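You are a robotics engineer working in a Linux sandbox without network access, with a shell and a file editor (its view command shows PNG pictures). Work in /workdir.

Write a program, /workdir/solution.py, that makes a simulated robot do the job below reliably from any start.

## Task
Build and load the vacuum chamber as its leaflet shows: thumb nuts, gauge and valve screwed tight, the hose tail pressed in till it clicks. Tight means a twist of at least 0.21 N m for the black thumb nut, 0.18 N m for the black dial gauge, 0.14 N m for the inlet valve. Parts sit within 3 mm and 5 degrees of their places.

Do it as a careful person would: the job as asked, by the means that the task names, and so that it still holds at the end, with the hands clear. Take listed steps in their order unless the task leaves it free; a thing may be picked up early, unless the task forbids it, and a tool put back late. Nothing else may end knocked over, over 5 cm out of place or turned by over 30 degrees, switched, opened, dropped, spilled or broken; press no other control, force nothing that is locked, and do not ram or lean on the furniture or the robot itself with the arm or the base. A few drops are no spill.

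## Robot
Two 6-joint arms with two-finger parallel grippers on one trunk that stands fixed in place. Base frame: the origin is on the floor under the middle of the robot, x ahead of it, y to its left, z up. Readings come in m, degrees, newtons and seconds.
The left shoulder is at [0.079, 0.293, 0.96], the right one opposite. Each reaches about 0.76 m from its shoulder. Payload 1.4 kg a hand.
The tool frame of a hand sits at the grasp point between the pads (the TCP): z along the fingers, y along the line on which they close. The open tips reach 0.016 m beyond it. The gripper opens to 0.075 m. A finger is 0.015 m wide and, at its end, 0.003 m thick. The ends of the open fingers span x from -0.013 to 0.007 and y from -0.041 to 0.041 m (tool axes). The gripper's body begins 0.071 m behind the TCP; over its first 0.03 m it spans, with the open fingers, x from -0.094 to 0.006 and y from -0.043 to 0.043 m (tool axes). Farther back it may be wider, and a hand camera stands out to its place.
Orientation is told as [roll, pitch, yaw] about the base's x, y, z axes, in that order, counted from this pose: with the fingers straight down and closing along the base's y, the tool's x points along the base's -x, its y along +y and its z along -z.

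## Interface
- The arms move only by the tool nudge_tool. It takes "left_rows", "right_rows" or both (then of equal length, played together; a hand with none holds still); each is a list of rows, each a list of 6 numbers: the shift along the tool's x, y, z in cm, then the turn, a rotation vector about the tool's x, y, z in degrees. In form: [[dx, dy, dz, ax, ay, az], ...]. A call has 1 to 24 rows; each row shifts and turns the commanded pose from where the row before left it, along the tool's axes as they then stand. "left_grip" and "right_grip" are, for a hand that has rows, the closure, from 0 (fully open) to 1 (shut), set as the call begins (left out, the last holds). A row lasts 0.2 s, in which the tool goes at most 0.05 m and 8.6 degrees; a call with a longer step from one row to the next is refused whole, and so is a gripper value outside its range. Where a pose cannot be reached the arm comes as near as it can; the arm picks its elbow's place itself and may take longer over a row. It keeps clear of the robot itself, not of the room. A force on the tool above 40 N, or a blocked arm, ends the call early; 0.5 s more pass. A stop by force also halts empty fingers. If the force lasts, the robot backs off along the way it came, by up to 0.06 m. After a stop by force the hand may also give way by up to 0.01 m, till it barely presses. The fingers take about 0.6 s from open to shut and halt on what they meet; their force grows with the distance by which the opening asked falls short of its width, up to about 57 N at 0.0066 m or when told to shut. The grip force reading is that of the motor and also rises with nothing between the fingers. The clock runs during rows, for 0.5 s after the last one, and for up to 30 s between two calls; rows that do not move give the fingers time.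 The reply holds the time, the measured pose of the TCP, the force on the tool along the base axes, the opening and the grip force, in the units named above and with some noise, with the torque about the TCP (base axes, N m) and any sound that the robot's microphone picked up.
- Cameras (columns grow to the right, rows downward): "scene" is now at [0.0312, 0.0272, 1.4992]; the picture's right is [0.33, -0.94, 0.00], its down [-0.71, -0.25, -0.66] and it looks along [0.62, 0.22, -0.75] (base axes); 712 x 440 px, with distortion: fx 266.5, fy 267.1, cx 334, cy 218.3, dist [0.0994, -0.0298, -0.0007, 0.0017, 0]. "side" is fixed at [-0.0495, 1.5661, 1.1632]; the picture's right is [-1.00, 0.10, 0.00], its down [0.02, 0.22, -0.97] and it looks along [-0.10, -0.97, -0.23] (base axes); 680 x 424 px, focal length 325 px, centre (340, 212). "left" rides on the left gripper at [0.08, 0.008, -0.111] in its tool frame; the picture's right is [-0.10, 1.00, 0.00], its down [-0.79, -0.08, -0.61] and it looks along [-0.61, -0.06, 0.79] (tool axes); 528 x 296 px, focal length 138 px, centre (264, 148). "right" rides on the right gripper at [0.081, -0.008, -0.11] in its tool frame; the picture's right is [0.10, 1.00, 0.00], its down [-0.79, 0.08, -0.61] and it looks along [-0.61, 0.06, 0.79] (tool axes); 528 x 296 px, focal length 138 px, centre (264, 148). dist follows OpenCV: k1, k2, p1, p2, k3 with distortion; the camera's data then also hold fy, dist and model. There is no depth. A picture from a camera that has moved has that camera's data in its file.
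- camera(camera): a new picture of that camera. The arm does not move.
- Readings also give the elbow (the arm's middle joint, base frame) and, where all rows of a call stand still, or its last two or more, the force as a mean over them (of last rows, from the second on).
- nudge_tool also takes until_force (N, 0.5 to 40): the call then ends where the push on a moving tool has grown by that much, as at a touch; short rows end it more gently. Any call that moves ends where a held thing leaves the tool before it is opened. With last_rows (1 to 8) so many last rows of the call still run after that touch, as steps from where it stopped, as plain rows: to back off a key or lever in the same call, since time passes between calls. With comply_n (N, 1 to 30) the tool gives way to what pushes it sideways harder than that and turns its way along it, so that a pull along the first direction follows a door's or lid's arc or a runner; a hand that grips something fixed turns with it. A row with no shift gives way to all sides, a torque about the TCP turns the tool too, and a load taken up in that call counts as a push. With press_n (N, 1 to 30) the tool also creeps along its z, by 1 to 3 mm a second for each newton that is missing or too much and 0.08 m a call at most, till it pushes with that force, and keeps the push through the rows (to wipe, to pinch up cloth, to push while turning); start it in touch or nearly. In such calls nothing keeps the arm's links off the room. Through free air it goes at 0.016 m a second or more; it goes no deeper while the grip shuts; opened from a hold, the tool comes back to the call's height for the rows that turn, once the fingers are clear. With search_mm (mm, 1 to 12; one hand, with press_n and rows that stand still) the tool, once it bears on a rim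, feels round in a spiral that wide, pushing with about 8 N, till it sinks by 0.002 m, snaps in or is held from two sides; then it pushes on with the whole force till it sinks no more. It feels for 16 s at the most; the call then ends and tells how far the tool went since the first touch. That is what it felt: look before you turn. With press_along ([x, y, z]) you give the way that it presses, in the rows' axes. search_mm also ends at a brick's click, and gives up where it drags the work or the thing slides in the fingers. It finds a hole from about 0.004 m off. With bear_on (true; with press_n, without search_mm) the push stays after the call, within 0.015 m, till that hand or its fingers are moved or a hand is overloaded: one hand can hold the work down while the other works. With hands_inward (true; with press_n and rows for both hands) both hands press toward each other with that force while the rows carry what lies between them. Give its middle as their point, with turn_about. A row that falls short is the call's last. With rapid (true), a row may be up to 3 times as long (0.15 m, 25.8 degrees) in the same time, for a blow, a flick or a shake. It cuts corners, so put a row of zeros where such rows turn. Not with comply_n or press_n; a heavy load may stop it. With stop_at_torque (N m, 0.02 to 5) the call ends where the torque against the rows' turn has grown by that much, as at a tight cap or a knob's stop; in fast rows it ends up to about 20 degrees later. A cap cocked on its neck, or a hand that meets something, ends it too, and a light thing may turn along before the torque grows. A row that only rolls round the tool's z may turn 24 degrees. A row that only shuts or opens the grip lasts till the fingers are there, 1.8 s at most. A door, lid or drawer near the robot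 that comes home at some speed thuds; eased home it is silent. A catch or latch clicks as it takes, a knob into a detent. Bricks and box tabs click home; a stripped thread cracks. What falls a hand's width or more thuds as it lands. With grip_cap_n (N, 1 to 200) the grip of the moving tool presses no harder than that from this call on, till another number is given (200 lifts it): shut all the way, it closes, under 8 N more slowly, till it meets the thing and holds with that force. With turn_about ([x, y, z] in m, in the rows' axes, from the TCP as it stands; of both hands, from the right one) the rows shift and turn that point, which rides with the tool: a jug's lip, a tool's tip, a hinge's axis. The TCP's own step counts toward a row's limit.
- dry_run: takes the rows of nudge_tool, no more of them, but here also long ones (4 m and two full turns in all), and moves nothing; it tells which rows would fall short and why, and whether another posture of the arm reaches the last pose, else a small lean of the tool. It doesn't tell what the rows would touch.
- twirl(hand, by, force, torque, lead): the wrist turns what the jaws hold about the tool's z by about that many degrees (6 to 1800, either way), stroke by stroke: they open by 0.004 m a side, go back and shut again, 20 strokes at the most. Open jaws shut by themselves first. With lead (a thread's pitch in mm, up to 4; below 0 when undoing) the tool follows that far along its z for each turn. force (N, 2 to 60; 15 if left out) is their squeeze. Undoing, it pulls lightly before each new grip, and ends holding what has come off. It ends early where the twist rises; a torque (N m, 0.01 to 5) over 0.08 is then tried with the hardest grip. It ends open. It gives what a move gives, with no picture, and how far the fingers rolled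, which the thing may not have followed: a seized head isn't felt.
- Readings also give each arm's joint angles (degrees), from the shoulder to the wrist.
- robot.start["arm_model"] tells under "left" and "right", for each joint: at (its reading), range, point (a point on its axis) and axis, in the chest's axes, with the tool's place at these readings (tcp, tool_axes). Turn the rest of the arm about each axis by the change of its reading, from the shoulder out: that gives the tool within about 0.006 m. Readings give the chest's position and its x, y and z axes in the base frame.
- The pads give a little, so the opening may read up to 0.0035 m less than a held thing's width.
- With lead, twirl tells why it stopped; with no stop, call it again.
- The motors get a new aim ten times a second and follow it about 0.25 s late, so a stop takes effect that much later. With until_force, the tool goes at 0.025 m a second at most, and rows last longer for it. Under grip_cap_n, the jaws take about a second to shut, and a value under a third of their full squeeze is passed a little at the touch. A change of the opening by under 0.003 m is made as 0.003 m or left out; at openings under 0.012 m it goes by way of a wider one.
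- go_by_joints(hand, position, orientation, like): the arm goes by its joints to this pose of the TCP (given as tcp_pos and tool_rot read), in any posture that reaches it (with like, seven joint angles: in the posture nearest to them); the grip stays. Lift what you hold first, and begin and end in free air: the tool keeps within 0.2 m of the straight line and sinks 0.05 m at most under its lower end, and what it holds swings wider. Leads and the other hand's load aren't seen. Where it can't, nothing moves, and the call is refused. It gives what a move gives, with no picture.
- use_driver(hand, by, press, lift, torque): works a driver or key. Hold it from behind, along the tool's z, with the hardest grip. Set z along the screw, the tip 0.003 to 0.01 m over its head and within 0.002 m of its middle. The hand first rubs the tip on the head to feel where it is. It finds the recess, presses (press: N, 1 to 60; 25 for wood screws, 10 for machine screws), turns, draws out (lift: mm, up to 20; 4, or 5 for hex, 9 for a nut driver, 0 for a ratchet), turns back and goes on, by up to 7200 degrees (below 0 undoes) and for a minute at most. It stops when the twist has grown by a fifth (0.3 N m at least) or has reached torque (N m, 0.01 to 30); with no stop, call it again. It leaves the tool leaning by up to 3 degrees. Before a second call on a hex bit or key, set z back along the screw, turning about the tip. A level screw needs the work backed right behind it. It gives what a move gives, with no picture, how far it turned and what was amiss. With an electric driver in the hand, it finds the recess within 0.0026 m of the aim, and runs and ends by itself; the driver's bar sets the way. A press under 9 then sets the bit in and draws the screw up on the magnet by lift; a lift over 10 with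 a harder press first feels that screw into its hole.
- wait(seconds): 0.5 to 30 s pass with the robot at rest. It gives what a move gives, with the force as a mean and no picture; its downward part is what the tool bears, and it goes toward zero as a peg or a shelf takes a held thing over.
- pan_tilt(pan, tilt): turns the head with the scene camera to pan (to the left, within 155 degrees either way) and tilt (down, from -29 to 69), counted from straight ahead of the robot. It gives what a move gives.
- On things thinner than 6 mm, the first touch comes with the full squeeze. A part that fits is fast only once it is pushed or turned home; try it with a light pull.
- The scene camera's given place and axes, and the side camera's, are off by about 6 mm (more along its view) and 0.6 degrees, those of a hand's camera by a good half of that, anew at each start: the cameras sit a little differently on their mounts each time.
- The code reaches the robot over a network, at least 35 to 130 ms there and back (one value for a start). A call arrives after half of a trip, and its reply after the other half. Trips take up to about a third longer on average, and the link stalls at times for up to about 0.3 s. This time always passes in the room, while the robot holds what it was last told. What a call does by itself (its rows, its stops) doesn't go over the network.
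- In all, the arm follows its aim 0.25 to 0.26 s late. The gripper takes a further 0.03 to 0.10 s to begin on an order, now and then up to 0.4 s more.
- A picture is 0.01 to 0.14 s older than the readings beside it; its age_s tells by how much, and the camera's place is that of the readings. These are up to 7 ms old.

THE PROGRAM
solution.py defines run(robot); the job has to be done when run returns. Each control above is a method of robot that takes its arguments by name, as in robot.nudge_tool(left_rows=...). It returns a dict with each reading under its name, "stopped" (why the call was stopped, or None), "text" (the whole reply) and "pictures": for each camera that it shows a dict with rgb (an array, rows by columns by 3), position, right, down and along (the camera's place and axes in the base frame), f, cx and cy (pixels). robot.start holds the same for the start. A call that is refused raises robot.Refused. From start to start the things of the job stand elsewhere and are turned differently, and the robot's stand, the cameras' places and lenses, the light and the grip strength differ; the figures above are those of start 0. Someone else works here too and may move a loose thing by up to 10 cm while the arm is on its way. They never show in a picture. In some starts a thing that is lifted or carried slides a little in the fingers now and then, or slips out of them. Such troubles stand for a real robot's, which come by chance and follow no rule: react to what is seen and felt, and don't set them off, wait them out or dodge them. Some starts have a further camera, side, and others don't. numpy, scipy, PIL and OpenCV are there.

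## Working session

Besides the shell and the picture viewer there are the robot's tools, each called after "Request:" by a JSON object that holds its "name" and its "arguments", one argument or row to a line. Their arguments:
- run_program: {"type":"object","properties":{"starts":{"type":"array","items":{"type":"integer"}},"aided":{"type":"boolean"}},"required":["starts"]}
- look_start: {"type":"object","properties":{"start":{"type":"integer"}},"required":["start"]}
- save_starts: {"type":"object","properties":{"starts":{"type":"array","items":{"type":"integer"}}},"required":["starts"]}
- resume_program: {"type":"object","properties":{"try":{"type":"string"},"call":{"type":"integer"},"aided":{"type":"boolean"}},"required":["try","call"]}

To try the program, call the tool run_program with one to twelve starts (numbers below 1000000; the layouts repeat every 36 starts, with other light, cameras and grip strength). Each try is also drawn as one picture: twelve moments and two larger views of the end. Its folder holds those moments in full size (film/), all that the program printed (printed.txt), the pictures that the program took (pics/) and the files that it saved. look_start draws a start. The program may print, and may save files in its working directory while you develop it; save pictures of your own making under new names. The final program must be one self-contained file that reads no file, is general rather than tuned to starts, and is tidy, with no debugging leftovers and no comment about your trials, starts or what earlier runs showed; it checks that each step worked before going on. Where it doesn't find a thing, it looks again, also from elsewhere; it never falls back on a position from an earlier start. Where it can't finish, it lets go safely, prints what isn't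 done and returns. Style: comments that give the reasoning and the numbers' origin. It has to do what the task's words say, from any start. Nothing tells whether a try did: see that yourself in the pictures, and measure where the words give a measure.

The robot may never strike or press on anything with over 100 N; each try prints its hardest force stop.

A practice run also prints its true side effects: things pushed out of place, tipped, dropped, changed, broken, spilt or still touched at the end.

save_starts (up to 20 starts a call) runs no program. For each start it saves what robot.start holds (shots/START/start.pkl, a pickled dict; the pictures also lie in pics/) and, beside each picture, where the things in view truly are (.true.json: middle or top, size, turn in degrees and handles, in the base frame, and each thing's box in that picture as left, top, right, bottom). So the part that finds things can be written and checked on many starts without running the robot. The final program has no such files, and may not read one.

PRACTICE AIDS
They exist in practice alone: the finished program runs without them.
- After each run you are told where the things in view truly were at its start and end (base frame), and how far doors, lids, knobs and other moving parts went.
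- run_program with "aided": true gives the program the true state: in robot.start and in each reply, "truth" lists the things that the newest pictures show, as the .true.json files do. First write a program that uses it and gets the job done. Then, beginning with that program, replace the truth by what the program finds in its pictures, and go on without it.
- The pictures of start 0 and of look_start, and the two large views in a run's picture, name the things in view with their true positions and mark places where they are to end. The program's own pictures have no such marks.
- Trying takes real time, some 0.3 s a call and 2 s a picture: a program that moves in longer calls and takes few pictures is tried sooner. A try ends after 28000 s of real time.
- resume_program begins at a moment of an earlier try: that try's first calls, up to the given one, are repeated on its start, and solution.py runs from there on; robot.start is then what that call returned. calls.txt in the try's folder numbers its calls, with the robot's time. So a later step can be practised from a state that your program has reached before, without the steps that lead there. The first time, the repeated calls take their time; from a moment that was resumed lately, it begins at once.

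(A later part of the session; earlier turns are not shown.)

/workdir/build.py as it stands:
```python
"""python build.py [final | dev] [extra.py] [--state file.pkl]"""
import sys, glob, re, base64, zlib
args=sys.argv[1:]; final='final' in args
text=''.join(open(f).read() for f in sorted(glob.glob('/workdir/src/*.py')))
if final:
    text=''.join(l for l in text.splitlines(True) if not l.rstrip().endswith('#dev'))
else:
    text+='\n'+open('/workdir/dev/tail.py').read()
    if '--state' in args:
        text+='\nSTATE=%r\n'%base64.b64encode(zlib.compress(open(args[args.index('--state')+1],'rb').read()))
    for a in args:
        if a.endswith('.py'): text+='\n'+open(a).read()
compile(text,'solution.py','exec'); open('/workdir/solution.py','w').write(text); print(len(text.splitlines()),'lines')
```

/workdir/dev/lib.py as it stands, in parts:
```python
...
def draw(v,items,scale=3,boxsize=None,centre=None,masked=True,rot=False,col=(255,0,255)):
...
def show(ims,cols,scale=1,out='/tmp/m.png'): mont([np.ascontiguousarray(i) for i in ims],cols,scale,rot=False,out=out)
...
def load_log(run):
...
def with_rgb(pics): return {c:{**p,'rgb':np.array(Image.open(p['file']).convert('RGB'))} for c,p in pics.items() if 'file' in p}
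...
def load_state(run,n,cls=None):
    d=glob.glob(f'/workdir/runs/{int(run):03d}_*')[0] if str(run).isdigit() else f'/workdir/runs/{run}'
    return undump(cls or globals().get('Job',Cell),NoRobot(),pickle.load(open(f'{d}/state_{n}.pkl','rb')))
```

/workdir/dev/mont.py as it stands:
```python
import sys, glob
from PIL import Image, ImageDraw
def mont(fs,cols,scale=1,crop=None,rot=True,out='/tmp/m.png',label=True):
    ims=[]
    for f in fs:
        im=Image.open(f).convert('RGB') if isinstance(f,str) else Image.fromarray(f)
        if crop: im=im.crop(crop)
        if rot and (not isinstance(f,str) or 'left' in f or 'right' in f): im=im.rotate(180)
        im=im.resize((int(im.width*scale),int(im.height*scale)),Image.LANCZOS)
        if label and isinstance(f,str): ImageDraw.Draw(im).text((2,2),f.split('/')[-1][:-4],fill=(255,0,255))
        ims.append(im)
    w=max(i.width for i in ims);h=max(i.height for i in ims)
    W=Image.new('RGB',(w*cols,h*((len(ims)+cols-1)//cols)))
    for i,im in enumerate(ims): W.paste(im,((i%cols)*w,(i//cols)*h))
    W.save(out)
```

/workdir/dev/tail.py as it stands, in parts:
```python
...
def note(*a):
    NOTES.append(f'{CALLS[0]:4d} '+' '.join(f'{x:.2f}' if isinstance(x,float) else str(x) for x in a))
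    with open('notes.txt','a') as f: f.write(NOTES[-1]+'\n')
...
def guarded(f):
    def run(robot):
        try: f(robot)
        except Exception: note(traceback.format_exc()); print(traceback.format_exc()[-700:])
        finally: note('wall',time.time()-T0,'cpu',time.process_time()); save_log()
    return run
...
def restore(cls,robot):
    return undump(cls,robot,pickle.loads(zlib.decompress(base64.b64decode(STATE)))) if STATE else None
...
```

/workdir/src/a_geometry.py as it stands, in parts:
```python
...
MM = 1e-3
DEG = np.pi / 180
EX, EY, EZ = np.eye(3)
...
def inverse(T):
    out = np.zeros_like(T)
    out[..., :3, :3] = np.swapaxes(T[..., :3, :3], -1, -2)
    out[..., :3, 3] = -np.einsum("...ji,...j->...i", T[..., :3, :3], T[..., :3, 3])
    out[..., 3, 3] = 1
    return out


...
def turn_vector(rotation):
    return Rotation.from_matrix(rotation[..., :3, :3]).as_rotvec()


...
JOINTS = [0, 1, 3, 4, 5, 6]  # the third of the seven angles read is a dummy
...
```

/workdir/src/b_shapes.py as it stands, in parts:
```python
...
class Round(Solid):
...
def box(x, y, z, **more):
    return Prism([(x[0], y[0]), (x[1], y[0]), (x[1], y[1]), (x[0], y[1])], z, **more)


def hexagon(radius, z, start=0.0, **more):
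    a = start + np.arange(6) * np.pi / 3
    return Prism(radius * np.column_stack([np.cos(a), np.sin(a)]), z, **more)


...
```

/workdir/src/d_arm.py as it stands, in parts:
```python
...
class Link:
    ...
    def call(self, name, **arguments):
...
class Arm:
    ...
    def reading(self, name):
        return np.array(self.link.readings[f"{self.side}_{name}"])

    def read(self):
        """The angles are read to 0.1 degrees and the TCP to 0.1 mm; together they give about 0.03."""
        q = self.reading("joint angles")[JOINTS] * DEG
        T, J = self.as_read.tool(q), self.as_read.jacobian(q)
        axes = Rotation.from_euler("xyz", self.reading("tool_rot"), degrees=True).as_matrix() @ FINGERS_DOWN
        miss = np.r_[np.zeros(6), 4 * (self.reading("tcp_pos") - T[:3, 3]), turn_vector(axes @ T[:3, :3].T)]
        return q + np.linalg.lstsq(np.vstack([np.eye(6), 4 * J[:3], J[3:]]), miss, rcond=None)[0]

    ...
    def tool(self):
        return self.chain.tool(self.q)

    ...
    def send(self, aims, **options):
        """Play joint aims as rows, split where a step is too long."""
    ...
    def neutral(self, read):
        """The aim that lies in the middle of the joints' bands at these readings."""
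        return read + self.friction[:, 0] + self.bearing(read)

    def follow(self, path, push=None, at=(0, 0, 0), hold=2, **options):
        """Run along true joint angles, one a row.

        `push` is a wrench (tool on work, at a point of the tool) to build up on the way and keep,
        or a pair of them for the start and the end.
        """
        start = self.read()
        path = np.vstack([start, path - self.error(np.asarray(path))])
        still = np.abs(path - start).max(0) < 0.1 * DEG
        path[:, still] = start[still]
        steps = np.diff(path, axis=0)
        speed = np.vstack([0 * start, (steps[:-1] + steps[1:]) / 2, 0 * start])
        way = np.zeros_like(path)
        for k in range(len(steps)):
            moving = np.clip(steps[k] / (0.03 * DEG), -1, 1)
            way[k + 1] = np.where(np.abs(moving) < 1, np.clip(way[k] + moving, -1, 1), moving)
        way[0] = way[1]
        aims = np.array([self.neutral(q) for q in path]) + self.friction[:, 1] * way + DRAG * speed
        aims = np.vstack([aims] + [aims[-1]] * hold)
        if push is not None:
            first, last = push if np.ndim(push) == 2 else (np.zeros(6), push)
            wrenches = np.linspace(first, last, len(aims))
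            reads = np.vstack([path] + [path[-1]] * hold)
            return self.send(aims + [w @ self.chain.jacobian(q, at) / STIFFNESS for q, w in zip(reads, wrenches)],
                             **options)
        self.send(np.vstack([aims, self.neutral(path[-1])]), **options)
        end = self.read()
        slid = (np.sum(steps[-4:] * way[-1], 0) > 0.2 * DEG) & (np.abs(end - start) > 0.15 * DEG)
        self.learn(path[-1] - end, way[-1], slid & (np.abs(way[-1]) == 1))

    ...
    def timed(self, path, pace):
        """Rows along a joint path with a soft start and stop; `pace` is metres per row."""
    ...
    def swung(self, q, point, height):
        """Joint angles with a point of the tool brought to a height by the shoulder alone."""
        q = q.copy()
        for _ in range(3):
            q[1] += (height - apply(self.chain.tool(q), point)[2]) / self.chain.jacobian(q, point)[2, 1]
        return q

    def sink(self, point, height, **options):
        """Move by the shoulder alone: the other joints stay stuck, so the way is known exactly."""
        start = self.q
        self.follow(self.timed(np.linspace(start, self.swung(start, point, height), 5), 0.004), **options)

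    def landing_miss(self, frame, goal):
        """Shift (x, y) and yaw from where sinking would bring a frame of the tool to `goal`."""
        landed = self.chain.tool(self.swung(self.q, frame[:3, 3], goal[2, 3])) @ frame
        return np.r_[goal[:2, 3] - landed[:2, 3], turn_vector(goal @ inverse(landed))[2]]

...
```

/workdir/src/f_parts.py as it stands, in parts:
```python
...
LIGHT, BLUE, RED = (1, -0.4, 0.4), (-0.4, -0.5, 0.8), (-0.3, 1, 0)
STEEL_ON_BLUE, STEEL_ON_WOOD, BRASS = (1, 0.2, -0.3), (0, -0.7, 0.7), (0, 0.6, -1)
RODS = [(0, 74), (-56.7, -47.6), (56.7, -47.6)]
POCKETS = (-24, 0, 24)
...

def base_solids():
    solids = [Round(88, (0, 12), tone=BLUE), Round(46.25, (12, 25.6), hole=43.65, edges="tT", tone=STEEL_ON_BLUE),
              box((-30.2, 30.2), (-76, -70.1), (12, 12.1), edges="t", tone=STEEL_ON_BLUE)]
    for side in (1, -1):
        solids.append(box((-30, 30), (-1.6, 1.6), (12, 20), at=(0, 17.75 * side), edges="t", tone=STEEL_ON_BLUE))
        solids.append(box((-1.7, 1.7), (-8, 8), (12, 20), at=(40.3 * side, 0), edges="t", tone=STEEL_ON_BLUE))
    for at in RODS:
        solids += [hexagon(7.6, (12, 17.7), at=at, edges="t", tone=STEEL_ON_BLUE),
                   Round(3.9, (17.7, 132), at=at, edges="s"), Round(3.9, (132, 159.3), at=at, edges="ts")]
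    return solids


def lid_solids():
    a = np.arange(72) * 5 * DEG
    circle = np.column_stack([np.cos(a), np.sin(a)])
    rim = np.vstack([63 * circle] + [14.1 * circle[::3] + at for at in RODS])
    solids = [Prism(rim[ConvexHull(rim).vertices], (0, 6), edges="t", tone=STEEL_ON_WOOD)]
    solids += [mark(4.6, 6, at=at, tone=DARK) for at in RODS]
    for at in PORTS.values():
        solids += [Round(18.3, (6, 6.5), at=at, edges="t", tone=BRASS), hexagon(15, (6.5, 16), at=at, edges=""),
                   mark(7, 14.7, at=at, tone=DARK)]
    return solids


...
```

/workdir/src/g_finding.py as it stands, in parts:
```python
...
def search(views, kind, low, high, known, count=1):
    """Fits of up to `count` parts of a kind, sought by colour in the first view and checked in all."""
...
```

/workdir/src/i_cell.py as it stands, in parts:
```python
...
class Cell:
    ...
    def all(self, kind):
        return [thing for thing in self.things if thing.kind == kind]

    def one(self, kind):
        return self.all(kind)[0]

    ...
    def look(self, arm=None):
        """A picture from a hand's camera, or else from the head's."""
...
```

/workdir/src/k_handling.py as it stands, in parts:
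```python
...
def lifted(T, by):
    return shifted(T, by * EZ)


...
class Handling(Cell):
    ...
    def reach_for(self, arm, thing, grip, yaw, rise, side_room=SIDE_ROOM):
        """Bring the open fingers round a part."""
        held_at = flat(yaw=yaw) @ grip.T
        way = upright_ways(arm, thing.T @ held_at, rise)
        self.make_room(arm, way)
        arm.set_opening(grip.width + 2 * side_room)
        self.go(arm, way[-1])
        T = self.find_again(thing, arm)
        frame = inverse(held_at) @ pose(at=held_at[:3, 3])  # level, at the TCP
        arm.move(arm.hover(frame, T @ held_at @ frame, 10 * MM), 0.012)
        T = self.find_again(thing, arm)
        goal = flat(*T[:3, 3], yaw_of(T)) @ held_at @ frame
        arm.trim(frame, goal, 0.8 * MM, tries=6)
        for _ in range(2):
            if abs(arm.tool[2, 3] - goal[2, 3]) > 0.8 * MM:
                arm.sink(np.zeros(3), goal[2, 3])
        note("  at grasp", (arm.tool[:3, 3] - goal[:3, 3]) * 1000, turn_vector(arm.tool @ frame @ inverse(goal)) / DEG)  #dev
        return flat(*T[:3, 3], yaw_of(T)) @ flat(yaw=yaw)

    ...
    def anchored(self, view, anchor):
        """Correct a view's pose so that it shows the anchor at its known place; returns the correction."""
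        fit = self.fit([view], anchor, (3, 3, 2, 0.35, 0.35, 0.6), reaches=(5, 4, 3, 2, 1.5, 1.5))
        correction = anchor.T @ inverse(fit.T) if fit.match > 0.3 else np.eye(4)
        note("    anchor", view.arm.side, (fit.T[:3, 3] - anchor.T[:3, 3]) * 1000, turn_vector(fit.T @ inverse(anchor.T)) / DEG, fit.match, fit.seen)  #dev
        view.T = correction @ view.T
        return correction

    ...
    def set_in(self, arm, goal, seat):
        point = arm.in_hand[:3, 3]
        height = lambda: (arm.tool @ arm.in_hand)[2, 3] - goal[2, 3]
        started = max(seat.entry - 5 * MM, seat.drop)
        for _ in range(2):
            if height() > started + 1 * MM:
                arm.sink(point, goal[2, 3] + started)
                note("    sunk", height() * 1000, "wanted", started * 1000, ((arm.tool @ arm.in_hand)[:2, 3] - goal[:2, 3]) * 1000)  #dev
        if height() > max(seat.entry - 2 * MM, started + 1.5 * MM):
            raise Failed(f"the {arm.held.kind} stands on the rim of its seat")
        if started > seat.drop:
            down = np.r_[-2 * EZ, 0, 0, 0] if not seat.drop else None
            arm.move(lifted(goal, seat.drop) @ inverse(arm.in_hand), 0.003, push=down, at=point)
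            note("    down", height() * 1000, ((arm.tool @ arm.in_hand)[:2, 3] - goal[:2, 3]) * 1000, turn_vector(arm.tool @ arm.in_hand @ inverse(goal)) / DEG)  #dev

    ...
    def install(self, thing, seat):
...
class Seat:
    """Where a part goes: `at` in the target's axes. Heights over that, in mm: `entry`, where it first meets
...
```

Request:
{"name": "resume_program", "arguments": {
  "try": "015_start0",
  "call": 115
}}

```text
start 0: the program ran to its end; ended at 309 s after 63 calls; force stops 0; side effects: none; picture: runs/016_start0/film.png
truly, at the start (base frame, m): chamber base middle [0.515, 0.11, 0.82], turned -83.0 degrees; flat black gasket middle [0.462, 0.455, 0.754], turned -86.0 degrees; red rim gasket middle [0.682, 0.48, 0.745], turned -173.0 degrees; clear chamber tube middle [0.613, 0.297, 0.795], turned 98.0 degrees; white blank cradle middle [0.496, 0.261, 0.75], turned -155.0 degrees; steel sinker weight middle [0.4, 0.31, 0.752], turned -95.0 degrees; chamber lid middle [0.621, -0.1, 0.76], turned -80.0 degrees; maple pen blank middle [0.449, -0.217, 0.785], turned -82.0 degrees; maple pen blank middle [0.455, -0.261, 0.785], turned -82.0 degrees; maple pen blank middle [0.461, -0.306, 0.785], turned -82.0 degrees; wide steel washer middle [0.363, -0.077, 0.767], turned -82.0 degrees; wide steel washer middle [0.37, -0.133, 0.767], turned -82.0 degrees; wide steel washer middle [0.378, -0.188, 0.767], turned -82.0 degrees; blue sealing ring middle [0.386, -0.244, 0.767], turned -82.0 degrees; blue sealing ring middle [0.393, -0.299, 0.767], turned -82.0 degrees; black thumb nut middle [0.343, 0.351, 0.747], turned 45.0 degrees
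truly, at the end (base frame, m): chamber base middle [0.436, 0.111, 0.82], turned -79.0 degrees; flat black gasket middle [0.437, 0.111, 0.755], turned -136.0 degrees; red rim gasket middle [0.682, 0.48, 0.745], turned -173.0 degrees; clear chamber tube middle [0.613, 0.297, 0.795], turned 98.0 degrees; white blank cradle middle [0.436, 0.11, 0.763], turned 101.0 degrees; steel sinker weight middle [0.4, 0.31, 0.752], turned -95.0 degrees; chamber lid middle [0.621, -0.1, 0.76], turned -80.0 degrees; maple pen blank middle [0.449, -0.217, 0.785], turned -82.0 degrees; maple pen blank middle [0.455, -0.261, 0.785], turned -82.0 degrees; maple pen blank middle [0.461, -0.306, 0.785], turned -82.0 degrees; wide steel washer middle [0.363, -0.077, 0.767], turned -82.0 degrees; wide steel washer middle [0.37, -0.133, 0.767], turned -82.0 degrees; wide steel washer middle [0.378, -0.188, 0.767], turned -82.0 degrees; blue sealing ring middle [0.386, -0.244, 0.767], turned -82.0 degrees; blue sealing ring middle [0.393, -0.299, 0.767], turned -82.0 degrees; black thumb nut middle [0.343, 0.351, 0.747], turned 45.0 degrees
```

```bash
cd /workdir && cat runs/016_start0/notes.txt | cut -c1-220
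```

```text
 116   sight base [-2.79  1.06  0.91] 1.26 0.51 0.69
 118   sight base [ 0.06 -0.26  0.01] -1.05 0.89 0.57
 118 [433.3 111.8 740. ] yaw -78.8 tilt 0.0
 118 CHECKPOINT dragged wall 30 clock 197.70
 118 PLAN black gasket left 1.74 30.00 [120. 150.]
 120   sight black gasket [-0.02  2.24  0.78] 0.00 0.97 0.76
 122   sight black gasket [ 0.13 -0.07  0.63] -0.00 0.93 0.83
 125   at grasp [ 1.17 -0.01  2.73] [0.31 0.18 0.03]
 126   opening 9.40 32.3
 128   hold [-0.88 -0.56 -0.17] [ 0.38  0.31 -0.  ] 0.94 0.78 9.50 [-0.07 -0.22 -0.07 -0.59  0.14  0.22]
 128 CHECKPOINT took black gasket wall 49 clock 216.50
 130   watch 3.09 False [-188.54 -181.67   69.88]
 134 CHECKPOINT over black gasket wall 80 clock 241.70
 136     anchor left [1.36 1.23 0.35] [-0.06  0.44  0.07] 0.77 0.55
 136     anchor right [1.64 5.71 1.13] [0.49 0.69 0.04] 0.77 0.72
 136     held [-0.85 -0.43 -0.76] [-0.02  0.22 -0.  ] 0.88 0.71 miss [1.22 1.75] -0.00 askew 1.02 above 7.92
 139     anchor left [1.36 1.2  0.21] [0.01 0.52 0.13] 0.79 0.56
 139     anchor right [1.64 5.76 1.07] [0.56 0.65 0.03] 0.81 0.71
 139     held [-0.07 -0.07 -0.04] [-0.03  0.07 -0.  ] 0.86 0.70 miss [-0.19  0.19] 0.01 askew 1.39 above 7.62
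 139 CHECKPOINT lined up black gasket wall 84 clock 243.20
 140     sunk 15.57 wanted 15.50 [ 1.21 -0.35]
 145   SITS black gasket [ 1.92  0.83 -0.84] [-0.32 -1.69  0.  ] 0.49 0.38
 145 CHECKPOINT done black gasket wall 94 clock 253.60
 145 PLAN cradle left 2.74 30.00 [0. 0.]
 147   sight cradle [0.44 2.05 0.32] 0.20 0.99 0.91
 149   sight cradle [-0.09 -0.28 -0.01] -0.04 0.96 0.91
 152   at grasp [ 1.06 -0.82  1.47] [-0.34 -0.15 -0.14]
 153   opening 29.10 17.0
 155   hold [-0.67 -0.07 -0.48] [ 0.31  0.69 -0.31] 0.80 0.66 29.10 [-0.03 -0.11 -0.24 -0.08  0.04  0.27]
 155 CHECKPOINT took cradle wall 109 clock 270.50
 157   watch 2.87 False [-216.2   -78.6    84.09]
 159 CHECKPOINT over cradle wall 128 clock 288.70
 161     anchor left [0.17 0.7  0.72] [-0.03  0.55  0.47] 0.76 0.59
 161     anchor right [0.86 5.12 1.72] [ 0.23  1.02 -0.  ] 0.75 0.47
 161     held [ 1.   -0.28 -0.33] [-0.25  0.01  0.36] 0.90 0.68 miss [2.49 1.63] 0.31 askew 0.35 above 6.64
 170     anchor left [0.09 0.62 0.89] [0.05 0.54 0.36] 0.74 0.58
 170     anchor right [0.79 5.08 1.76] [0.23 1.02 0.03] 0.73 0.48
 170     held [-0.06  0.22  0.01] [ 0.41  0.05 -0.3 ] 0.91 0.68 miss [-0.28 -0.24] 0.30 askew 1.48 above 6.34
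 170 CHECKPOINT lined up cradle wall 138 clock 296.40
 171     sunk 5.65 wanted 3.00 [-0.76  0.93]
 172     sunk 4.16 wanted 3.00 [-0.67  1.11]
 173     down -0.17 [0.71 1.02] [0.1  0.06 0.17]
 178   SITS cradle [0.5  2.1  2.55] [ 0.64 -0.63  0.79] 0.77 0.79
 178 CHECKPOINT done cradle wall 152 clock 308.50
 178 wall 152.03 cpu 4.59
```

```bash
cd /workdir && cat > /tmp/a.py <<'E'
exec(open('/workdir/dev/lib.py').read())
L=load_log(16); prev=None
for l in L[1:]:
    s=l['state']
    if l['name']=='nudge_tool' and 'left_rows' in l['args']:
        q=np.array(s['left_joint angles'])[JOINTS]
        rows=np.array(l['args']['left_rows'])
        if prev is not None: print(l['n'],len(rows),np.round(q-prev,1),np.round(np.array(s['left_tcp_pos'])*1000,1),s['left_contact_force'],round(l['wall'],1))
        prev=q
c=load_state(16,178,Handling); print(c.arms[0].friction.T/DEG,c.arms[0].kick.T/DEG,c.arms[1].friction.T/DEG)
E
python /tmp/a.py
```

```text
119 20 [-41.3  17.4   1.7  -7.8  26.2  31. ] [432.8 493.6 790.7] [-0.1, 0.3, 0.7] 34.5
121 7 [-0.1  3.2  0.6 -4.9  0.3  0. ] [437.1 498.  771.6] [-0.8, -0.4, -1.1] 36.5
123 2 [ 0.  -0.1  0.  -0.3  0.1  0. ] [437.9 498.6 772.2] [0.2, -0.2, -0.6] 38.2
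124 9 [ 0.   1.2  0.   0.1 -0.1  0. ] [434.3 496.8 764.2] [0.0, -0.2, -0.3] 40.1
125 6 [0. 0. 0. 0. 0. 0.] [434.3 496.6 764.2] [0.0, -0.7, 0.5] 42.4
126 7 [ 0.   0.   0.   0.  -0.1  0. ] [434.5 496.4 764.2] [0.0, 0.8, -0.1] 45.8
127 9 [ 0.1 -4.  -1.2  5.7  0.1  0. ] [433.3 495.1 790.7] [1.0, 1.1, -0.4] 48.3
129 24 [ 39.2  -6.3 -58.1  65.3  -1.6  -1.5] [ 477.   210.7 1069.7] [-3.4, 0.6, -2.1] 54.1
130 17 [  7.3  -8.4  46.2 -39.2  -0.1  -0.4] [449.1 163.  922.6] [0.3, -0.9, 0.6] 57.9
133 24 [ -0.2  13.4  15.  -30.1   0.6   0. ] [457.1 163.4 790.8] [0.2, -0.2, 0.9] 77.1
134 5 [ 0.1  0.5  0.5 -0.8 -0.2  0. ] [454.9 162.9 785.6] [-0.2, -0.1, -0.7] 79.7
137 2 [ 0.   0.   0.  -0.1  0.7  0. ] [455.8 164.3 785.8] [-0.4, -0.1, 0.0] 82.9
140 7 [ 0.   0.8 -0.1  0.1  0.   0. ] [453.5 165.3 780.3] [-1.8, 0.2, 0.7] 87.5
141 1 [0. 0. 0. 0. 0. 0.] [453.6 165.4 780.4] [-1.3, 0.8, -0.1] 89.0
142 4 [0.1 0.  0.  0.  0.  0. ] [453.6 165.3 780.4] [-1.8, 0.3, -0.3] 90.2
143 24 [ -0.1 -14.7 -15.6  30.1   0.    0. ] [454.6 165.1 924.9] [0.3, -0.6, 0.1] 93.2
146 13 [-10.6  18.1   5.5 -18.4  15.4  29.8] [491.  260.4 791. ] [-0.7, -0.6, -0.3] 96.3
148 7 [-0.3  2.9  1.  -5.6 -0.3  0. ] [498.1 261.  771.5] [-0.3, 0.5, -0.3] 98.2
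150 2 [ 0.   0.   0.   0.2 -0.3  0. ] [497.2 260.1 771.3] [0.1, -0.7, 0.3] 99.6
151 9 [ 0.   1.2 -0.1  0.1  0.   0. ] [493.1 260.7 762.4] [-1.7, 0.6, -0.5] 101.3
152 6 [0.  0.1 0.  0.  0.  0. ] [492.7 260.5 761.7] [-0.8, -0.2, -0.1] 102.5
153 7 [0. 0. 0. 0. 0. 0.] [492.8 260.5 761.7] [-1.3, 0.2, 0.2] 105.4
154 9 [ 0.1 -3.6 -1.3  5.2  0.1  0. ] [492.1 260.  788.6] [-0.7, -0.2, -0.2] 108.3
156 24 [  8.2  -9.4 -26.5  43.4 -29.3 -58.8] [453.7 162.9 953. ] [-0.9, -0.4, -1.0] 114.8
157 22 [  3.9   7.5  21.5 -27.  -12.7 -25.7] [436.2 114.1 818.5] [1.6, -0.3, -1.3] 119.8
159 10 [ 0.1  2.5  2.6 -5.9  0.2  0.1] [437.1 114.3 793.1] [-0.8, 0.3, -0.8] 127.9
162 2 [ 0.   0.   0.  -0.4  0.8  0. ] [439.1 115.1 792.9] [0.0, 0.8, 0.6] 130.4
163 2 [0.  0.  0.  0.1 0.2 0. ] [439.1 116.3 792.5] [0.6, 0.2, 0.2] 131.5
164 2 [-0.1  0.   0.   0.  -0.2  0. ] [439.3 116.4 792.6] [1.0, 0.5, -0.4] 132.9
165 2 [ 0.   0.   0.   0.  -0.1  0. ] [439.2 116.2 792.7] [0.0, -0.2, -0.6] 134.1
166 2 [ 0.   0.   0.  -0.1 -0.1  0. ] [439.3 116.1 792.8] [1.1, -0.7, -0.5] 135.2
167 2 [ 0.   0.   0.   0.  -0.1  0. ] [438.9 115.3 793.1] [0.6, -1.2, 0.8] 136.4
168 2 [0.1 0.  0.  0.1 0.3 0. ] [439.  115.6 792.9] [0.0, -0.3, -0.7] 137.4
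171 9 [-0.1  1.2  0.   0.   0.   0. ] [435.5 117.1 784.5] [-0.2, 0.2, -0.2] 141.4
172 6 [ 0.   0.3  0.  -0.1  0.   0. ] [435.7 117.3 783.1] [1.0, 1.1, 0.6] 143.8
173 7 [-0.5  1.2 -0.9  0.1 -1.1  0.2] [437.5 117.6 778.9] [-3.4, 0.4, 3.7] 146.7
174 1 [ 0.1  0.   0.  -0.1  0.1  0. ] [437.4 117.  778.9] [-1.5, 0.5, 1.2] 147.8
175 4 [-0.1 -0.1  0.1  0.   0.  -0.1] [437.5 117.1 779. ] [-0.5, 0.2, -1.4] 149.1
176 11 [ 0.2 -4.5 -2.6  7.4  0.   0. ] [436.2 116.7 817.4] [0.7, 0.1, -0.3] 151.0
[[ 0.07  0.32 -0.3  -0.44  0.09  0.3 ]
 [ 0.61  1.46  1.09  1.27  1.01  0.87]] [[0.46 1.76 1.43 2.03 1.73 0.98]
 [0.46 1.76 1.43 2.12 1.11 1.24]] [[ 0.02 -0.02 -0.24 -0.06 -0.04  0.04]
 [ 0.51  1.39  1.06  1.1   1.17  0.71]]
```

View /workdir/runs/016_start0/film.png

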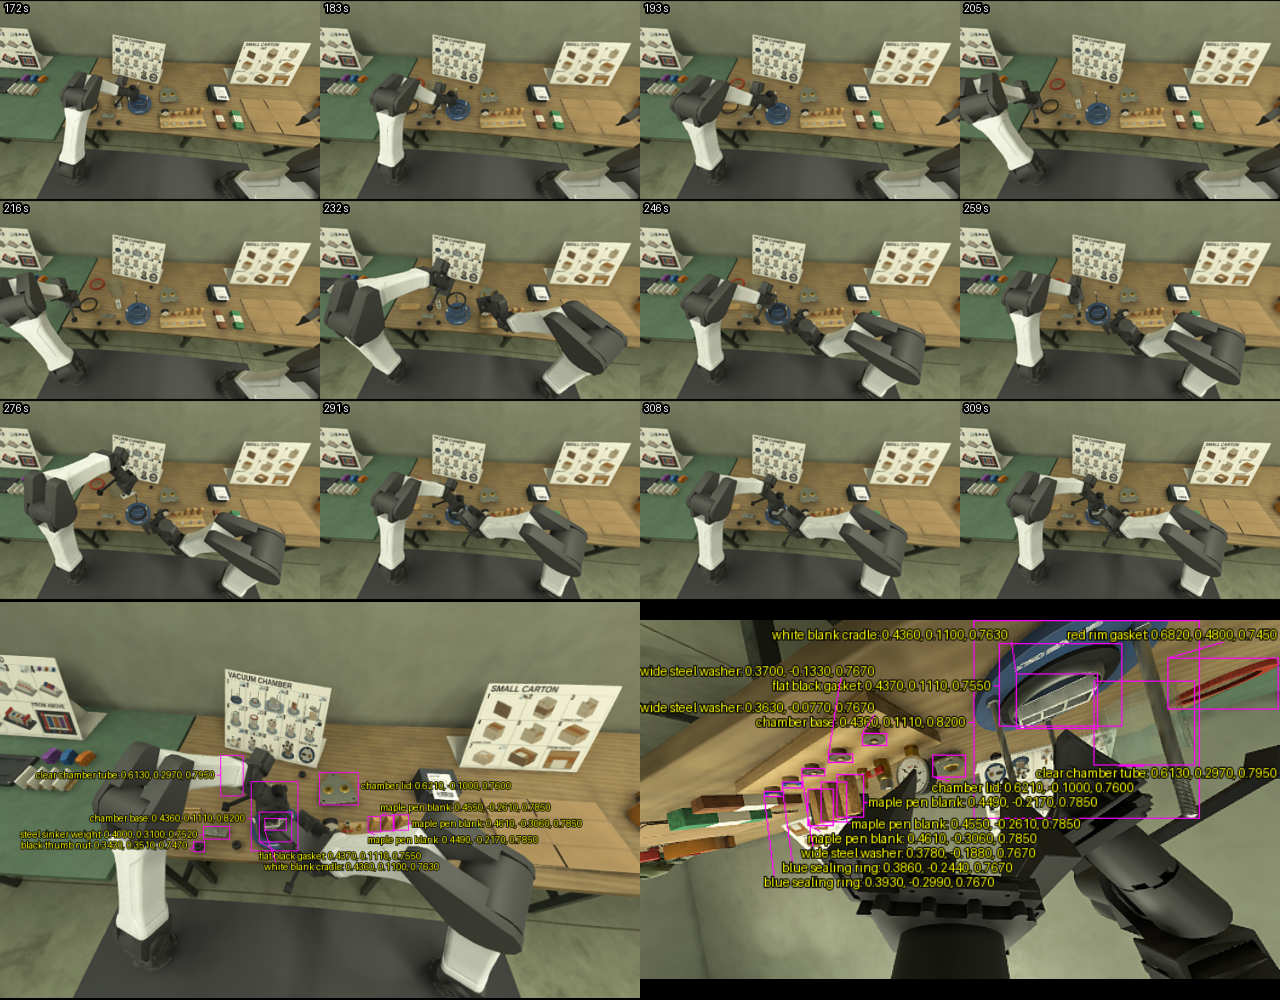

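```bash
cd /workdir && python - <<'E'
p='src/f_parts.py'; s=open(p).read()
a=s.index('def base_solids'); b=s.index('def lid_solids')
s=s[:a]+'''def base_solids():
    solids = [Round(88, (0, FLOOR), tone=BLUE),
              Round(46.25, (FLOOR, 26.3), hole=43.65, edges="tT", tone=STEEL_ON_BLUE),
              box((-30.2, 30.2), (-76, -70.1), (FLOOR, 12.9), edges="t", tone=STEEL_ON_BLUE)]
    for side in (1, -1):
        solids.append(box((-30, 30), (-1.6, 1.6), (FLOOR, 20.7), at=(0, 17.75 * side), edges="t", tone=STEEL_ON_BLUE))
        solids.append(box((-1.7, 1.7), (-8, 8), (FLOOR, 20.7), at=(40.3 * side, 0), edges="t", tone=STEEL_ON_BLUE))
    for at in RODS:
        solids += [hexagon(7.6, (FLOOR, 18.4), at=at, edges="t", tone=STEEL_ON_BLUE),
                   Round(3.9, (18.4, 132), at=at, edges="s"), Round(3.9, (132, ROD_TOP), at=at, edges="ts")]
    return solids


'''+s[b:]
s=s.replace("RODS = [","FLOOR, ROD_TOP = 12.8, 160\nRODS = [",1)
open(p,'w').write(s)
p='src/d_arm.py'; s=open(p).read()
a=s.index('    def sink('); b=s.index('    def landing_miss')
s=s[:a]+'''    def sink(self, point, height, tries=3):
        """Lower a point of the tool by the shoulder alone: the other joints stay stuck, so the way is known.

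        So slow a move meets more friction. Each try adds what the last fell short, up to about 4 N.
        """
        extra = 0.25 * DEG
        for _ in range(tries):
            start = self.q
            end = self.swung(start, point, height)
            if end[1] - start[1] < 0.09 * DEG:
                return
            self.follow(self.timed(np.linspace(start, end, 5), 0.004), extra=extra * np.eye(6)[1])
            extra = min(extra + 0.7 * (end[1] - self.q[1]), 1.2 * DEG)

'''+s[b:]
s=s.replace("def follow(self, path, push=None, at=(0, 0, 0), hold=2, **options):","def follow(self, path, push=None, at=(0, 0, 0), hold=2, extra=None, **options):")
s=s.replace("""        self.send(np.vstack([aims, self.neutral(path[-1])]), **options)
""","""        if extra is not None:
            return self.send(np.vstack([aims + extra, self.neutral(path[-1])]), **options)
        self.send(np.vstack([aims, self.neutral(path[-1])]), **options)
""")
open(p,'w').write(s)
p='src/k_handling.py'; s=open(p).read()
s=s.replace("""        for _ in range(2):
            if abs(arm.tool[2, 3] - goal[2, 3]) > 0.8 * MM:
                arm.sink(np.zeros(3), goal[2, 3])
""","""        arm.sink(np.zeros(3), goal[2, 3])
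""")
s=s.replace("""        for _ in range(2):
            if height() > started + 1 * MM:
                arm.sink(point, goal[2, 3] + started)
                note(""","""        arm.sink(point, goal[2, 3] + started)
        note(""")
open(p,'w').write(s)
E
cat > dev/t5.py <<'E'
def _t(robot):
    c=restore(Handling,robot); l,r=c.arms; base=c.one('base'); cradle=c.one('cradle')
    for b,x in zip(c.all('blank'),POCKETS):
        c.install(b,Seat(cradle,(x,0,4),16,100,0.5,lift=25))
run=guarded(_t)
E
python build.py dev/t5.py --state runs/016_start0/state_178.pkl
```

```text
1928 lines
```

Request:
{"name": "resume_program", "arguments": {
  "try": "016_start0",
  "call": 178
}}

```text
start 0: the program ran to its end; ended at 457 s after 101 calls; force stops 0; side effects: vc blank1 is still touched; picture: runs/017_start0/film.png
truly, at the start (base frame, m): chamber base middle [0.515, 0.11, 0.82], turned -83.0 degrees; flat black gasket middle [0.462, 0.455, 0.754], turned -86.0 degrees; red rim gasket middle [0.682, 0.48, 0.745], turned -173.0 degrees; clear chamber tube middle [0.613, 0.297, 0.795], turned 98.0 degrees; white blank cradle middle [0.496, 0.261, 0.75], turned -155.0 degrees; steel sinker weight middle [0.4, 0.31, 0.752], turned -95.0 degrees; chamber lid middle [0.621, -0.1, 0.76], turned -80.0 degrees; maple pen blank middle [0.449, -0.217, 0.785], turned -82.0 degrees; maple pen blank middle [0.455, -0.261, 0.785], turned -82.0 degrees; maple pen blank middle [0.461, -0.306, 0.785], turned -82.0 degrees; wide steel washer middle [0.363, -0.077, 0.767], turned -82.0 degrees; wide steel washer middle [0.37, -0.133, 0.767], turned -82.0 degrees; wide steel washer middle [0.378, -0.188, 0.767], turned -82.0 degrees; blue sealing ring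 middle [0.386, -0.244, 0.767], turned -82.0 degrees; blue sealing ring middle [0.393, -0.299, 0.767], turned -82.0 degrees; black thumb nut middle [0.343, 0.351, 0.747], turned 45.0 degrees
truly, at the end (base frame, m): chamber base middle [0.436, 0.111, 0.82], turned -79.0 degrees; flat black gasket middle [0.437, 0.111, 0.755], turned -136.0 degrees; red rim gasket middle [0.682, 0.48, 0.745], turned -173.0 degrees; clear chamber tube middle [0.613, 0.297, 0.795], turned 98.0 degrees; white blank cradle middle [0.436, 0.111, 0.763], turned 100.0 degrees; steel sinker weight middle [0.4, 0.31, 0.752], turned -95.0 degrees; chamber lid middle [0.621, -0.1, 0.76], turned -80.0 degrees; maple pen blank middle [0.432, 0.134, 0.797], turned 10.0 degrees; maple pen blank middle [0.435, 0.11, 0.813], turned 13.0 degrees; maple pen blank middle [0.461, -0.306, 0.785], turned -82.0 degrees; wide steel washer middle [0.363, -0.077, 0.767], turned -82.0 degrees; wide steel washer middle [0.37, -0.133, 0.767], turned -82.0 degrees; black thumb nut middle [0.343, 0.351, 0.747], turned 45.0 degrees; black thumb nut middle [0.356, 0.23, 0.747], turned -132.0 degrees; black dial gauge middle [0.429, -0.073, 0.787], turned -82.0 degrees; inlet valve middle [0.432, -0.131, 0.774], turned -82.0 degrees
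Traceback (most recent call last):
  File "solution.py", line 1897, in run
    try: f(robot)
         ~^^^^^^^
  File "solution.py", line 1927, in _t
    c.install(b,Seat(cradle,(x,0,4),16,100,0.5,lift=25))
    ~~~~~~~~~^^^^^^^^^^^^^^^^^^^^^^^^^^^^^^^^^^^^^^^^^^^
  File "solution.py", line 1842, in install
    self.bring(arm, seat, plan.yaws[1])
    ~~~~~~~~~~^^^^^^^^^^^^^^^^^^^^^^^^^
  File "solution.py", line 1856, in bring
    self.set_in(arm, goal, seat)
    ~~~~~~~~~~~^^^^^^^^^^^^^^^^^
  File "solution.py", line 1816, in set_in
    raise Failed(f"the {arm.held.kind} stands on the rim of its seat")
<run_path>.Failed: the blank stands on the rim of its seat
```

```bash
cd /workdir && cat runs/017_start0/notes.txt | cut -c1-220
```

```text
 178 PLAN blank right 2.71 42.00 [180. 270.]
 180   sight blank [ 1.07 -4.04 -1.05] -1.32 0.81 0.80
 182   sight blank [ 1.64  0.86 -0.59] 0.85 0.93 0.80
 186   at grasp [-0.9   0.3  -1.51] [ 0.54 -0.39 -0.33]
 187   opening 19.50 21.2
 189   hold [ 0.83 -0.08 -0.76] [ 0.37 -0.53  0.33] 0.86 0.65 19.50 [-0.04 -0.28 -0.23 -0.15 -0.12  0.04]
 189 CHECKPOINT took blank wall 134 clock 327.50
 193   watch 2.69 False [-170.1   133.22   92.48]
 195 CHECKPOINT over blank wall 163 clock 352.70
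 197     anchor right [1.11 4.48 2.69] [ 1.56  0.39 -0.43] 0.65 0.67
 197     anchor left [ 1.57  0.94 -0.61] [-0.34  0.25 -0.03] 0.79 0.71
 197     target [0.03 0.48 1.17] 0.82 0.76
 197     held [-0.08  0.96 -0.17] [-0.04 -0.07 -0.4 ] 0.89 0.65 miss [-1.4   4.17] 1.12 askew 1.53 above 2.17
 206     anchor right [0.67 4.41 2.45] [ 1.85  0.31 -0.13] 0.57 0.64
 206     anchor left [ 1.55  1.01 -0.55] [-0.34  0.22 -0.  ] 0.77 0.71
 206     target [ 0.22 -0.24  0.45] 0.83 0.68
 206     held [ 0.23 -0.23  0.98] [-1.81 -0.07  0.78] 0.87 0.72 miss [ 0.33 -0.57] -0.95 askew 1.05 above 8.68
 212     anchor right [1.29 3.89 2.59] [ 1.49  0.56 -0.29] 0.67 0.64
 212     anchor left [ 1.54  0.98 -0.56] [-0.37  0.23  0.01] 0.76 0.71
 212     target [-0.1   0.31  0.17] 0.87 0.69
 212     held [-0.1  -0.28 -0.36] [ 0.61  0.03 -0.52] 0.86 0.73 miss [ 0.62 -0.63] 0.30 askew 0.96 above 8.23
 221     anchor right [1.22 3.94 2.47] [ 1.66  0.48 -0.37] 0.69 0.65
 221     anchor left [ 1.57  1.   -0.54] [-0.38  0.24  0.02] 0.78 0.71
 221     target [ 0.02 -0.    0.16] 0.84 0.69
 221     held [-0.03 -0.05  0.  ] [-0.24  0.04 -0.07] 0.83 0.73 miss [-0.17 -0.14] 0.23 askew 1.15 above 8.21
 221 CHECKPOINT lined up blank wall 194 clock 374.20
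 222     sunk 11.45 wanted 11.00 [-0.23 -0.22]
 223     down 0.26 [-1.16 -0.61] [-0.19  0.15 -0.02]
 228   SITS blank [ 0.37  1.03 -0.28] [ 0.76  1.11 -1.33] 0.76 0.69
 228 CHECKPOINT done blank wall 207 clock 386.10
 228 PLAN blank right 5.35 36.00 [180. 270.]
 230   sight blank [ 0.83 -5.08 -0.73] 0.10 0.87 0.80
 232   sight blank [ 0.53  0.41 -0.85] 0.84 0.84 0.80
 235   at grasp [-1.42  0.09 -1.82] [ 0.25 -0.22 -0.95]
 236   opening 19.50 21.9
 238   hold [ 1.77  0.42 -0.28] [ 0.18 -0.22 -0.18] 0.95 0.64 19.50 [ 0.02 -0.27 -0.23 -0.23  0.03 -0.21]
 238 CHECKPOINT took blank wall 225 clock 403.40
 240   watch 2.33 False [-192.41   53.06   38.55]
 243 CHECKPOINT over blank wall 248 clock 423.00
 245     anchor right [1.72 3.65 3.66] [ 0.79  0.74 -0.21] 0.90 0.71
 245     anchor left [ 1.69 -0.33 -2.22] [-0.08  0.26  0.99] 0.70 0.33
 245     target [-0.53 -1.18 -0.41] 0.75 0.58
 245     held [-0.45 -0.25 -2.7 ] [ 0.76 -0.02 -1.8 ] 0.90 0.52 miss [-3.55 -1.55] 1.21 askew 2.19 above 0.86
 252     anchor right [1.49 3.68 3.19] [ 0.74  0.72 -0.24] 0.90 0.68
 252     anchor left [ 1.86 -0.52 -2.15] [-0.04  0.26  1.18] 0.75 0.34
 252     target [-0.54  0.52 -0.09] 0.76 0.63
 252     held [-0.16 -0.05  0.15] [ 0.17 -0.03 -0.81] 0.93 0.64 miss [-0.59  0.52] 0.97 askew 0.86 above 4.94
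 260     anchor right [2.29 2.84 3.41] [ 0.66  0.74 -0.39] 0.88 0.68
 260     anchor left [ 1.82 -0.69 -2.18] [-0.06  0.23  1.16] 0.75 0.34
 260     target [0.02 0.05 0.06] 0.73 0.65
 260     held [-1.34  0.74 -0.5 ] [ 0.85  1.46 -0.43] 0.84 0.54 miss [-0.74 -0.53] 0.38 askew 2.01 above 3.62
 266     anchor right [2.19 3.02 3.39] [ 0.7   0.75 -0.36] 0.88 0.69
 266     anchor left [ 1.71 -0.21 -2.3 ] [-0.18  0.06  0.8 ] 0.65 0.36
 266     target [ 0.11 -0.23  0.18] 0.87 0.53
 266     held [ 0.63 -0.02  0.58] [-0.53 -0.65  0.52] 0.94 0.64 miss [0.58 0.12] -0.78 askew 0.73 above 9.22
 269     anchor right [2.16 2.79 3.32] [ 0.64  0.74 -0.23] 0.90 0.69
 269     anchor left [ 1.82 -0.29 -2.29] [-0.16  0.07  0.87] 0.68 0.36
 269     target [-0.04  0.04  0.01] 0.88 0.61
 269     held [ 0.42 -0.31  0.04] [-0.17 -0.25  0.27] 0.96 0.64 miss [ 0.63 -0.4 ] -0.05 askew 0.98 above 9.29
 274     anchor right [1.45 3.31 3.03] [ 0.65  0.75 -0.4 ] 0.89 0.69
 274     anchor left [ 2.05 -0.61 -2.18] [-0.11  0.15  1.18] 0.72 0.36
 274     target [-0.05  0.19 -0.24] 0.89 0.52
 274     held [ 0.18 -0.49 -0.31] [-0.07 -0.16 -0.27] 0.94 0.64 miss [-0.37  0.54] -0.04 askew 0.80 above 8.85
 276 CHECKPOINT lined up blank wall 287 clock 450.70
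 279     sunk 16.43 wanted 11.00 [-0.45  0.96]
 279 Traceback (most recent call last):
  File "solution.py", line 1897, in run
    try: f(robot)
         ~^^^^^^^
  File "solution.py", line 1927, in _t
    c.install(b,Seat(cradle,(x,0,4),16,100,0.5,lift=25))
    ~~~~~~~~~^^^^^^^^^^^^^^^^^^^^^^^^^^^^^^^^^^^^^^^^^^^
  File "solution.py", line 1842, in install
    self.bring(arm, seat, plan.yaws[1])
    ~~~~~~~~~~^^^^^^^^^^^^^^^^^^^^^^^^^
  File "solution.py", line 1856, in bring
    self.set_in(arm, goal, seat)
    ~~~~~~~~~~~^^^^^^^^^^^^^^^^^
  File "solution.py", line 1816, in set_in
    raise Failed(f"the {arm.held.kind} stands on the rim of its seat")
<run_path>.Failed: the blank stands on the rim of its seat

 279 wall 296.26 cpu 5.97
```

```bash
cd /workdir && cat > /tmp/a.py <<'E'
exec(open('/workdir/dev/lib.py').read())
L=load_log(17); c=load_state(17,276,Handling)
print([ (l['n'],l['args']['camera']) for l in L if l['name']=='camera'][-6:])
def view_at(L,c,n):
    l=[l for l in L if l['n']==n and l['name']=='camera'][0]; side=l['args']['camera']
    c.link.readings.update(l['state']); pics=with_rgb(l['reply']['pictures']); c.link.call=lambda *a,**k:{'pictures':pics}
    return c.look({a.side:a for a in c.arms}.get(side))
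V=[view_at(L,c,n) for n in (273,274)]
r=c.arms[1]; base=c.one('base'); cr=c.one('cradle')
corr=[c.anchored(v,base) for v in V]
b=r.held; T=corr[0]@r.tool@r.in_hand
ims=[]
for v in V:
    ims.append(draw(v,[(b.solids,T),(cr.solids,cr.T)],8,(640,480),T[:3,3],rot=True))
    v2=copy.copy(v); ims.append(draw(v,[(c.one('lid').solids,lifted(T,9))],8,(640,480),T[:3,3],rot=True))
show(ims,2)
E
python /tmp/a.py
```

```text
[(265, 'right'), (266, 'left'), (268, 'right'), (269, 'left'), (273, 'right'), (274, 'left')]
    anchor right [1.45 3.32 3.01] [ 0.65  0.75 -0.4 ] 0.89 0.69
    anchor left [ 2.1  -0.65 -2.18] [-0.13  0.13  1.18] 0.72 0.36
```

View /tmp/m.png

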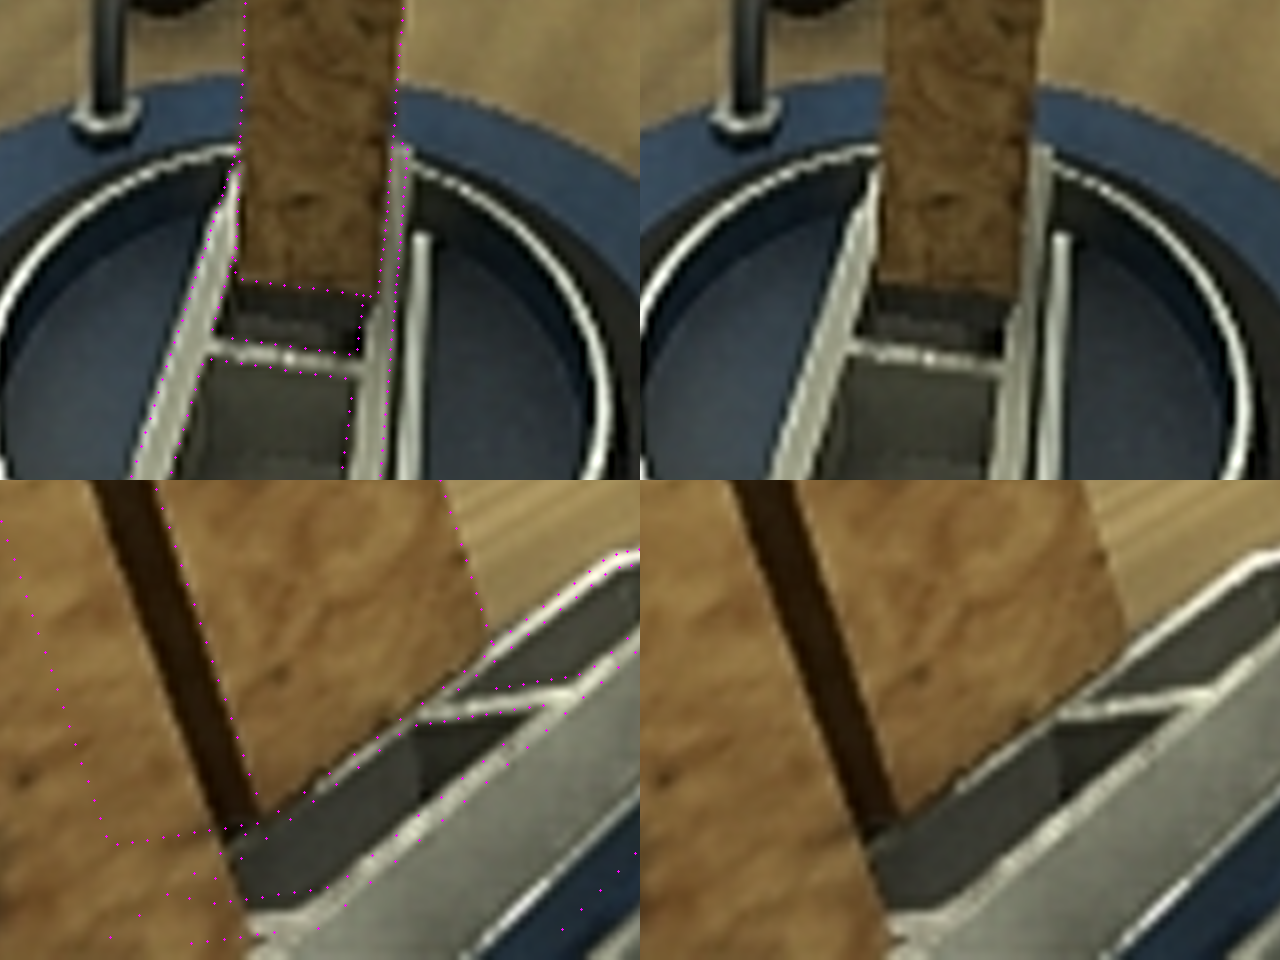

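```bash
cd /workdir
cat > dev/t5.py <<'E'
def _t(robot):
    c=restore(Handling,robot); l,r=c.arms; base=c.one('base'); cradle=c.one('cradle')
    def st(tag):
        T=r.tool@r.in_hand; note(tag,(T[:3,3]-T0_[:3,3])*1000,turn_vector(T@inverse(T0_))/DEG,r.reading('contact_force'),r.reading('moment'),c.link.readings['clock'])
    T0_=r.tool@r.in_hand
    r.sink(r.in_hand[:3,3],T0_[2,3]-.0138); st('sunk')
    down=(r.tool[:3,:3].T@-EZ).tolist()
    rep=c.link.call('nudge_tool',right_rows=[[0]*6]*4,press_n=4,search_mm=3,press_along=down); st('searched'); note(rep['text'])
    for k in range(2):
        rep=c.link.call('nudge_tool',right_rows=[[0]*6]*8); st('still')
    rep=c.link.call('dry_run',right_rows=[[0,0,1,0,0,0]]); note(rep['text']); note({k:v for k,v in rep.items() if k not in('text','pictures')})
    c.look(l)
run=guarded(_t)
E
python build.py dev/t5.py --state runs/017_start0/state_276.pkl
```

```text
1936 lines
```

Request:
{"name": "resume_program", "arguments": {
  "try": "017_start0",
  "call": 276
}}

```text
start 0: the program ran to its end; ended at 478 s after 8 calls; force stops 0; side effects: vc blank1 is still touched; picture: runs/018_start0/film.png
truly, at the start (base frame, m): chamber base middle [0.515, 0.11, 0.82], turned -83.0 degrees; flat black gasket middle [0.462, 0.455, 0.754], turned -86.0 degrees; red rim gasket middle [0.682, 0.48, 0.745], turned -173.0 degrees; clear chamber tube middle [0.613, 0.297, 0.795], turned 98.0 degrees; white blank cradle middle [0.496, 0.261, 0.75], turned -155.0 degrees; steel sinker weight middle [0.4, 0.31, 0.752], turned -95.0 degrees; chamber lid middle [0.621, -0.1, 0.76], turned -80.0 degrees; maple pen blank middle [0.449, -0.217, 0.785], turned -82.0 degrees; maple pen blank middle [0.455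, -0.261, 0.785], turned -82.0 degrees; maple pen blank middle [0.461, -0.306, 0.785], turned -82.0 degrees; wide steel washer middle [0.363, -0.077, 0.767], turned -82.0 degrees; wide steel washer middle [0.37, -0.133, 0.767], turned -82.0 degrees; wide steel washer middle [0.378, -0.188, 0.767], turned -82.0 degrees; blue sealing ring middle [0.386, -0.244, 0.767], turned -82.0 degrees; blue sealing ring middle [0.393, -0.299, 0.767], turned -82.0 degrees; black thumb nut middle [0.343, 0.351, 0.747], turned 45.0 degrees
truly, at the end (base frame, m): chamber base middle [0.436, 0.111, 0.82], turned -79.0 degrees; flat black gasket middle [0.437, 0.111, 0.755], turned -136.0 degrees; red rim gasket middle [0.682, 0.48, 0.745], turned -173.0 degrees; clear chamber tube middle [0.613, 0.297, 0.795], turned 98.0 degrees; white blank cradle middle [0.436, 0.111, 0.763], turned 101.0 degrees; steel sinker weight middle [0.4, 0.31, 0.752], turned -95.0 degrees; chamber lid middle [0.621, -0.1, 0.76], turned -80.0 degrees; maple pen blank middle [0.432, 0.136, 0.797], turned 12.0 degrees; maple pen blank middle [0.436, 0.112, 0.812], turned 12.0 degrees; maple pen blank middle [0.461, -0.306, 0.785], turned -82.0 degrees; wide steel washer middle [0.363, -0.077, 0.767], turned -82.0 degrees; wide steel washer middle [0.37, -0.133, 0.767], turned -82.0 degrees; black thumb nut middle [0.343, 0.351, 0.747], turned 45.0 degrees; black thumb nut middle [0.356, 0.23, 0.747], turned -132.0 degrees; black dial gauge middle [0.429, -0.073, 0.787], turned -82.0 degrees; inlet valve middle [0.432, -0.131, 0.774], turned -82.0 degrees
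```

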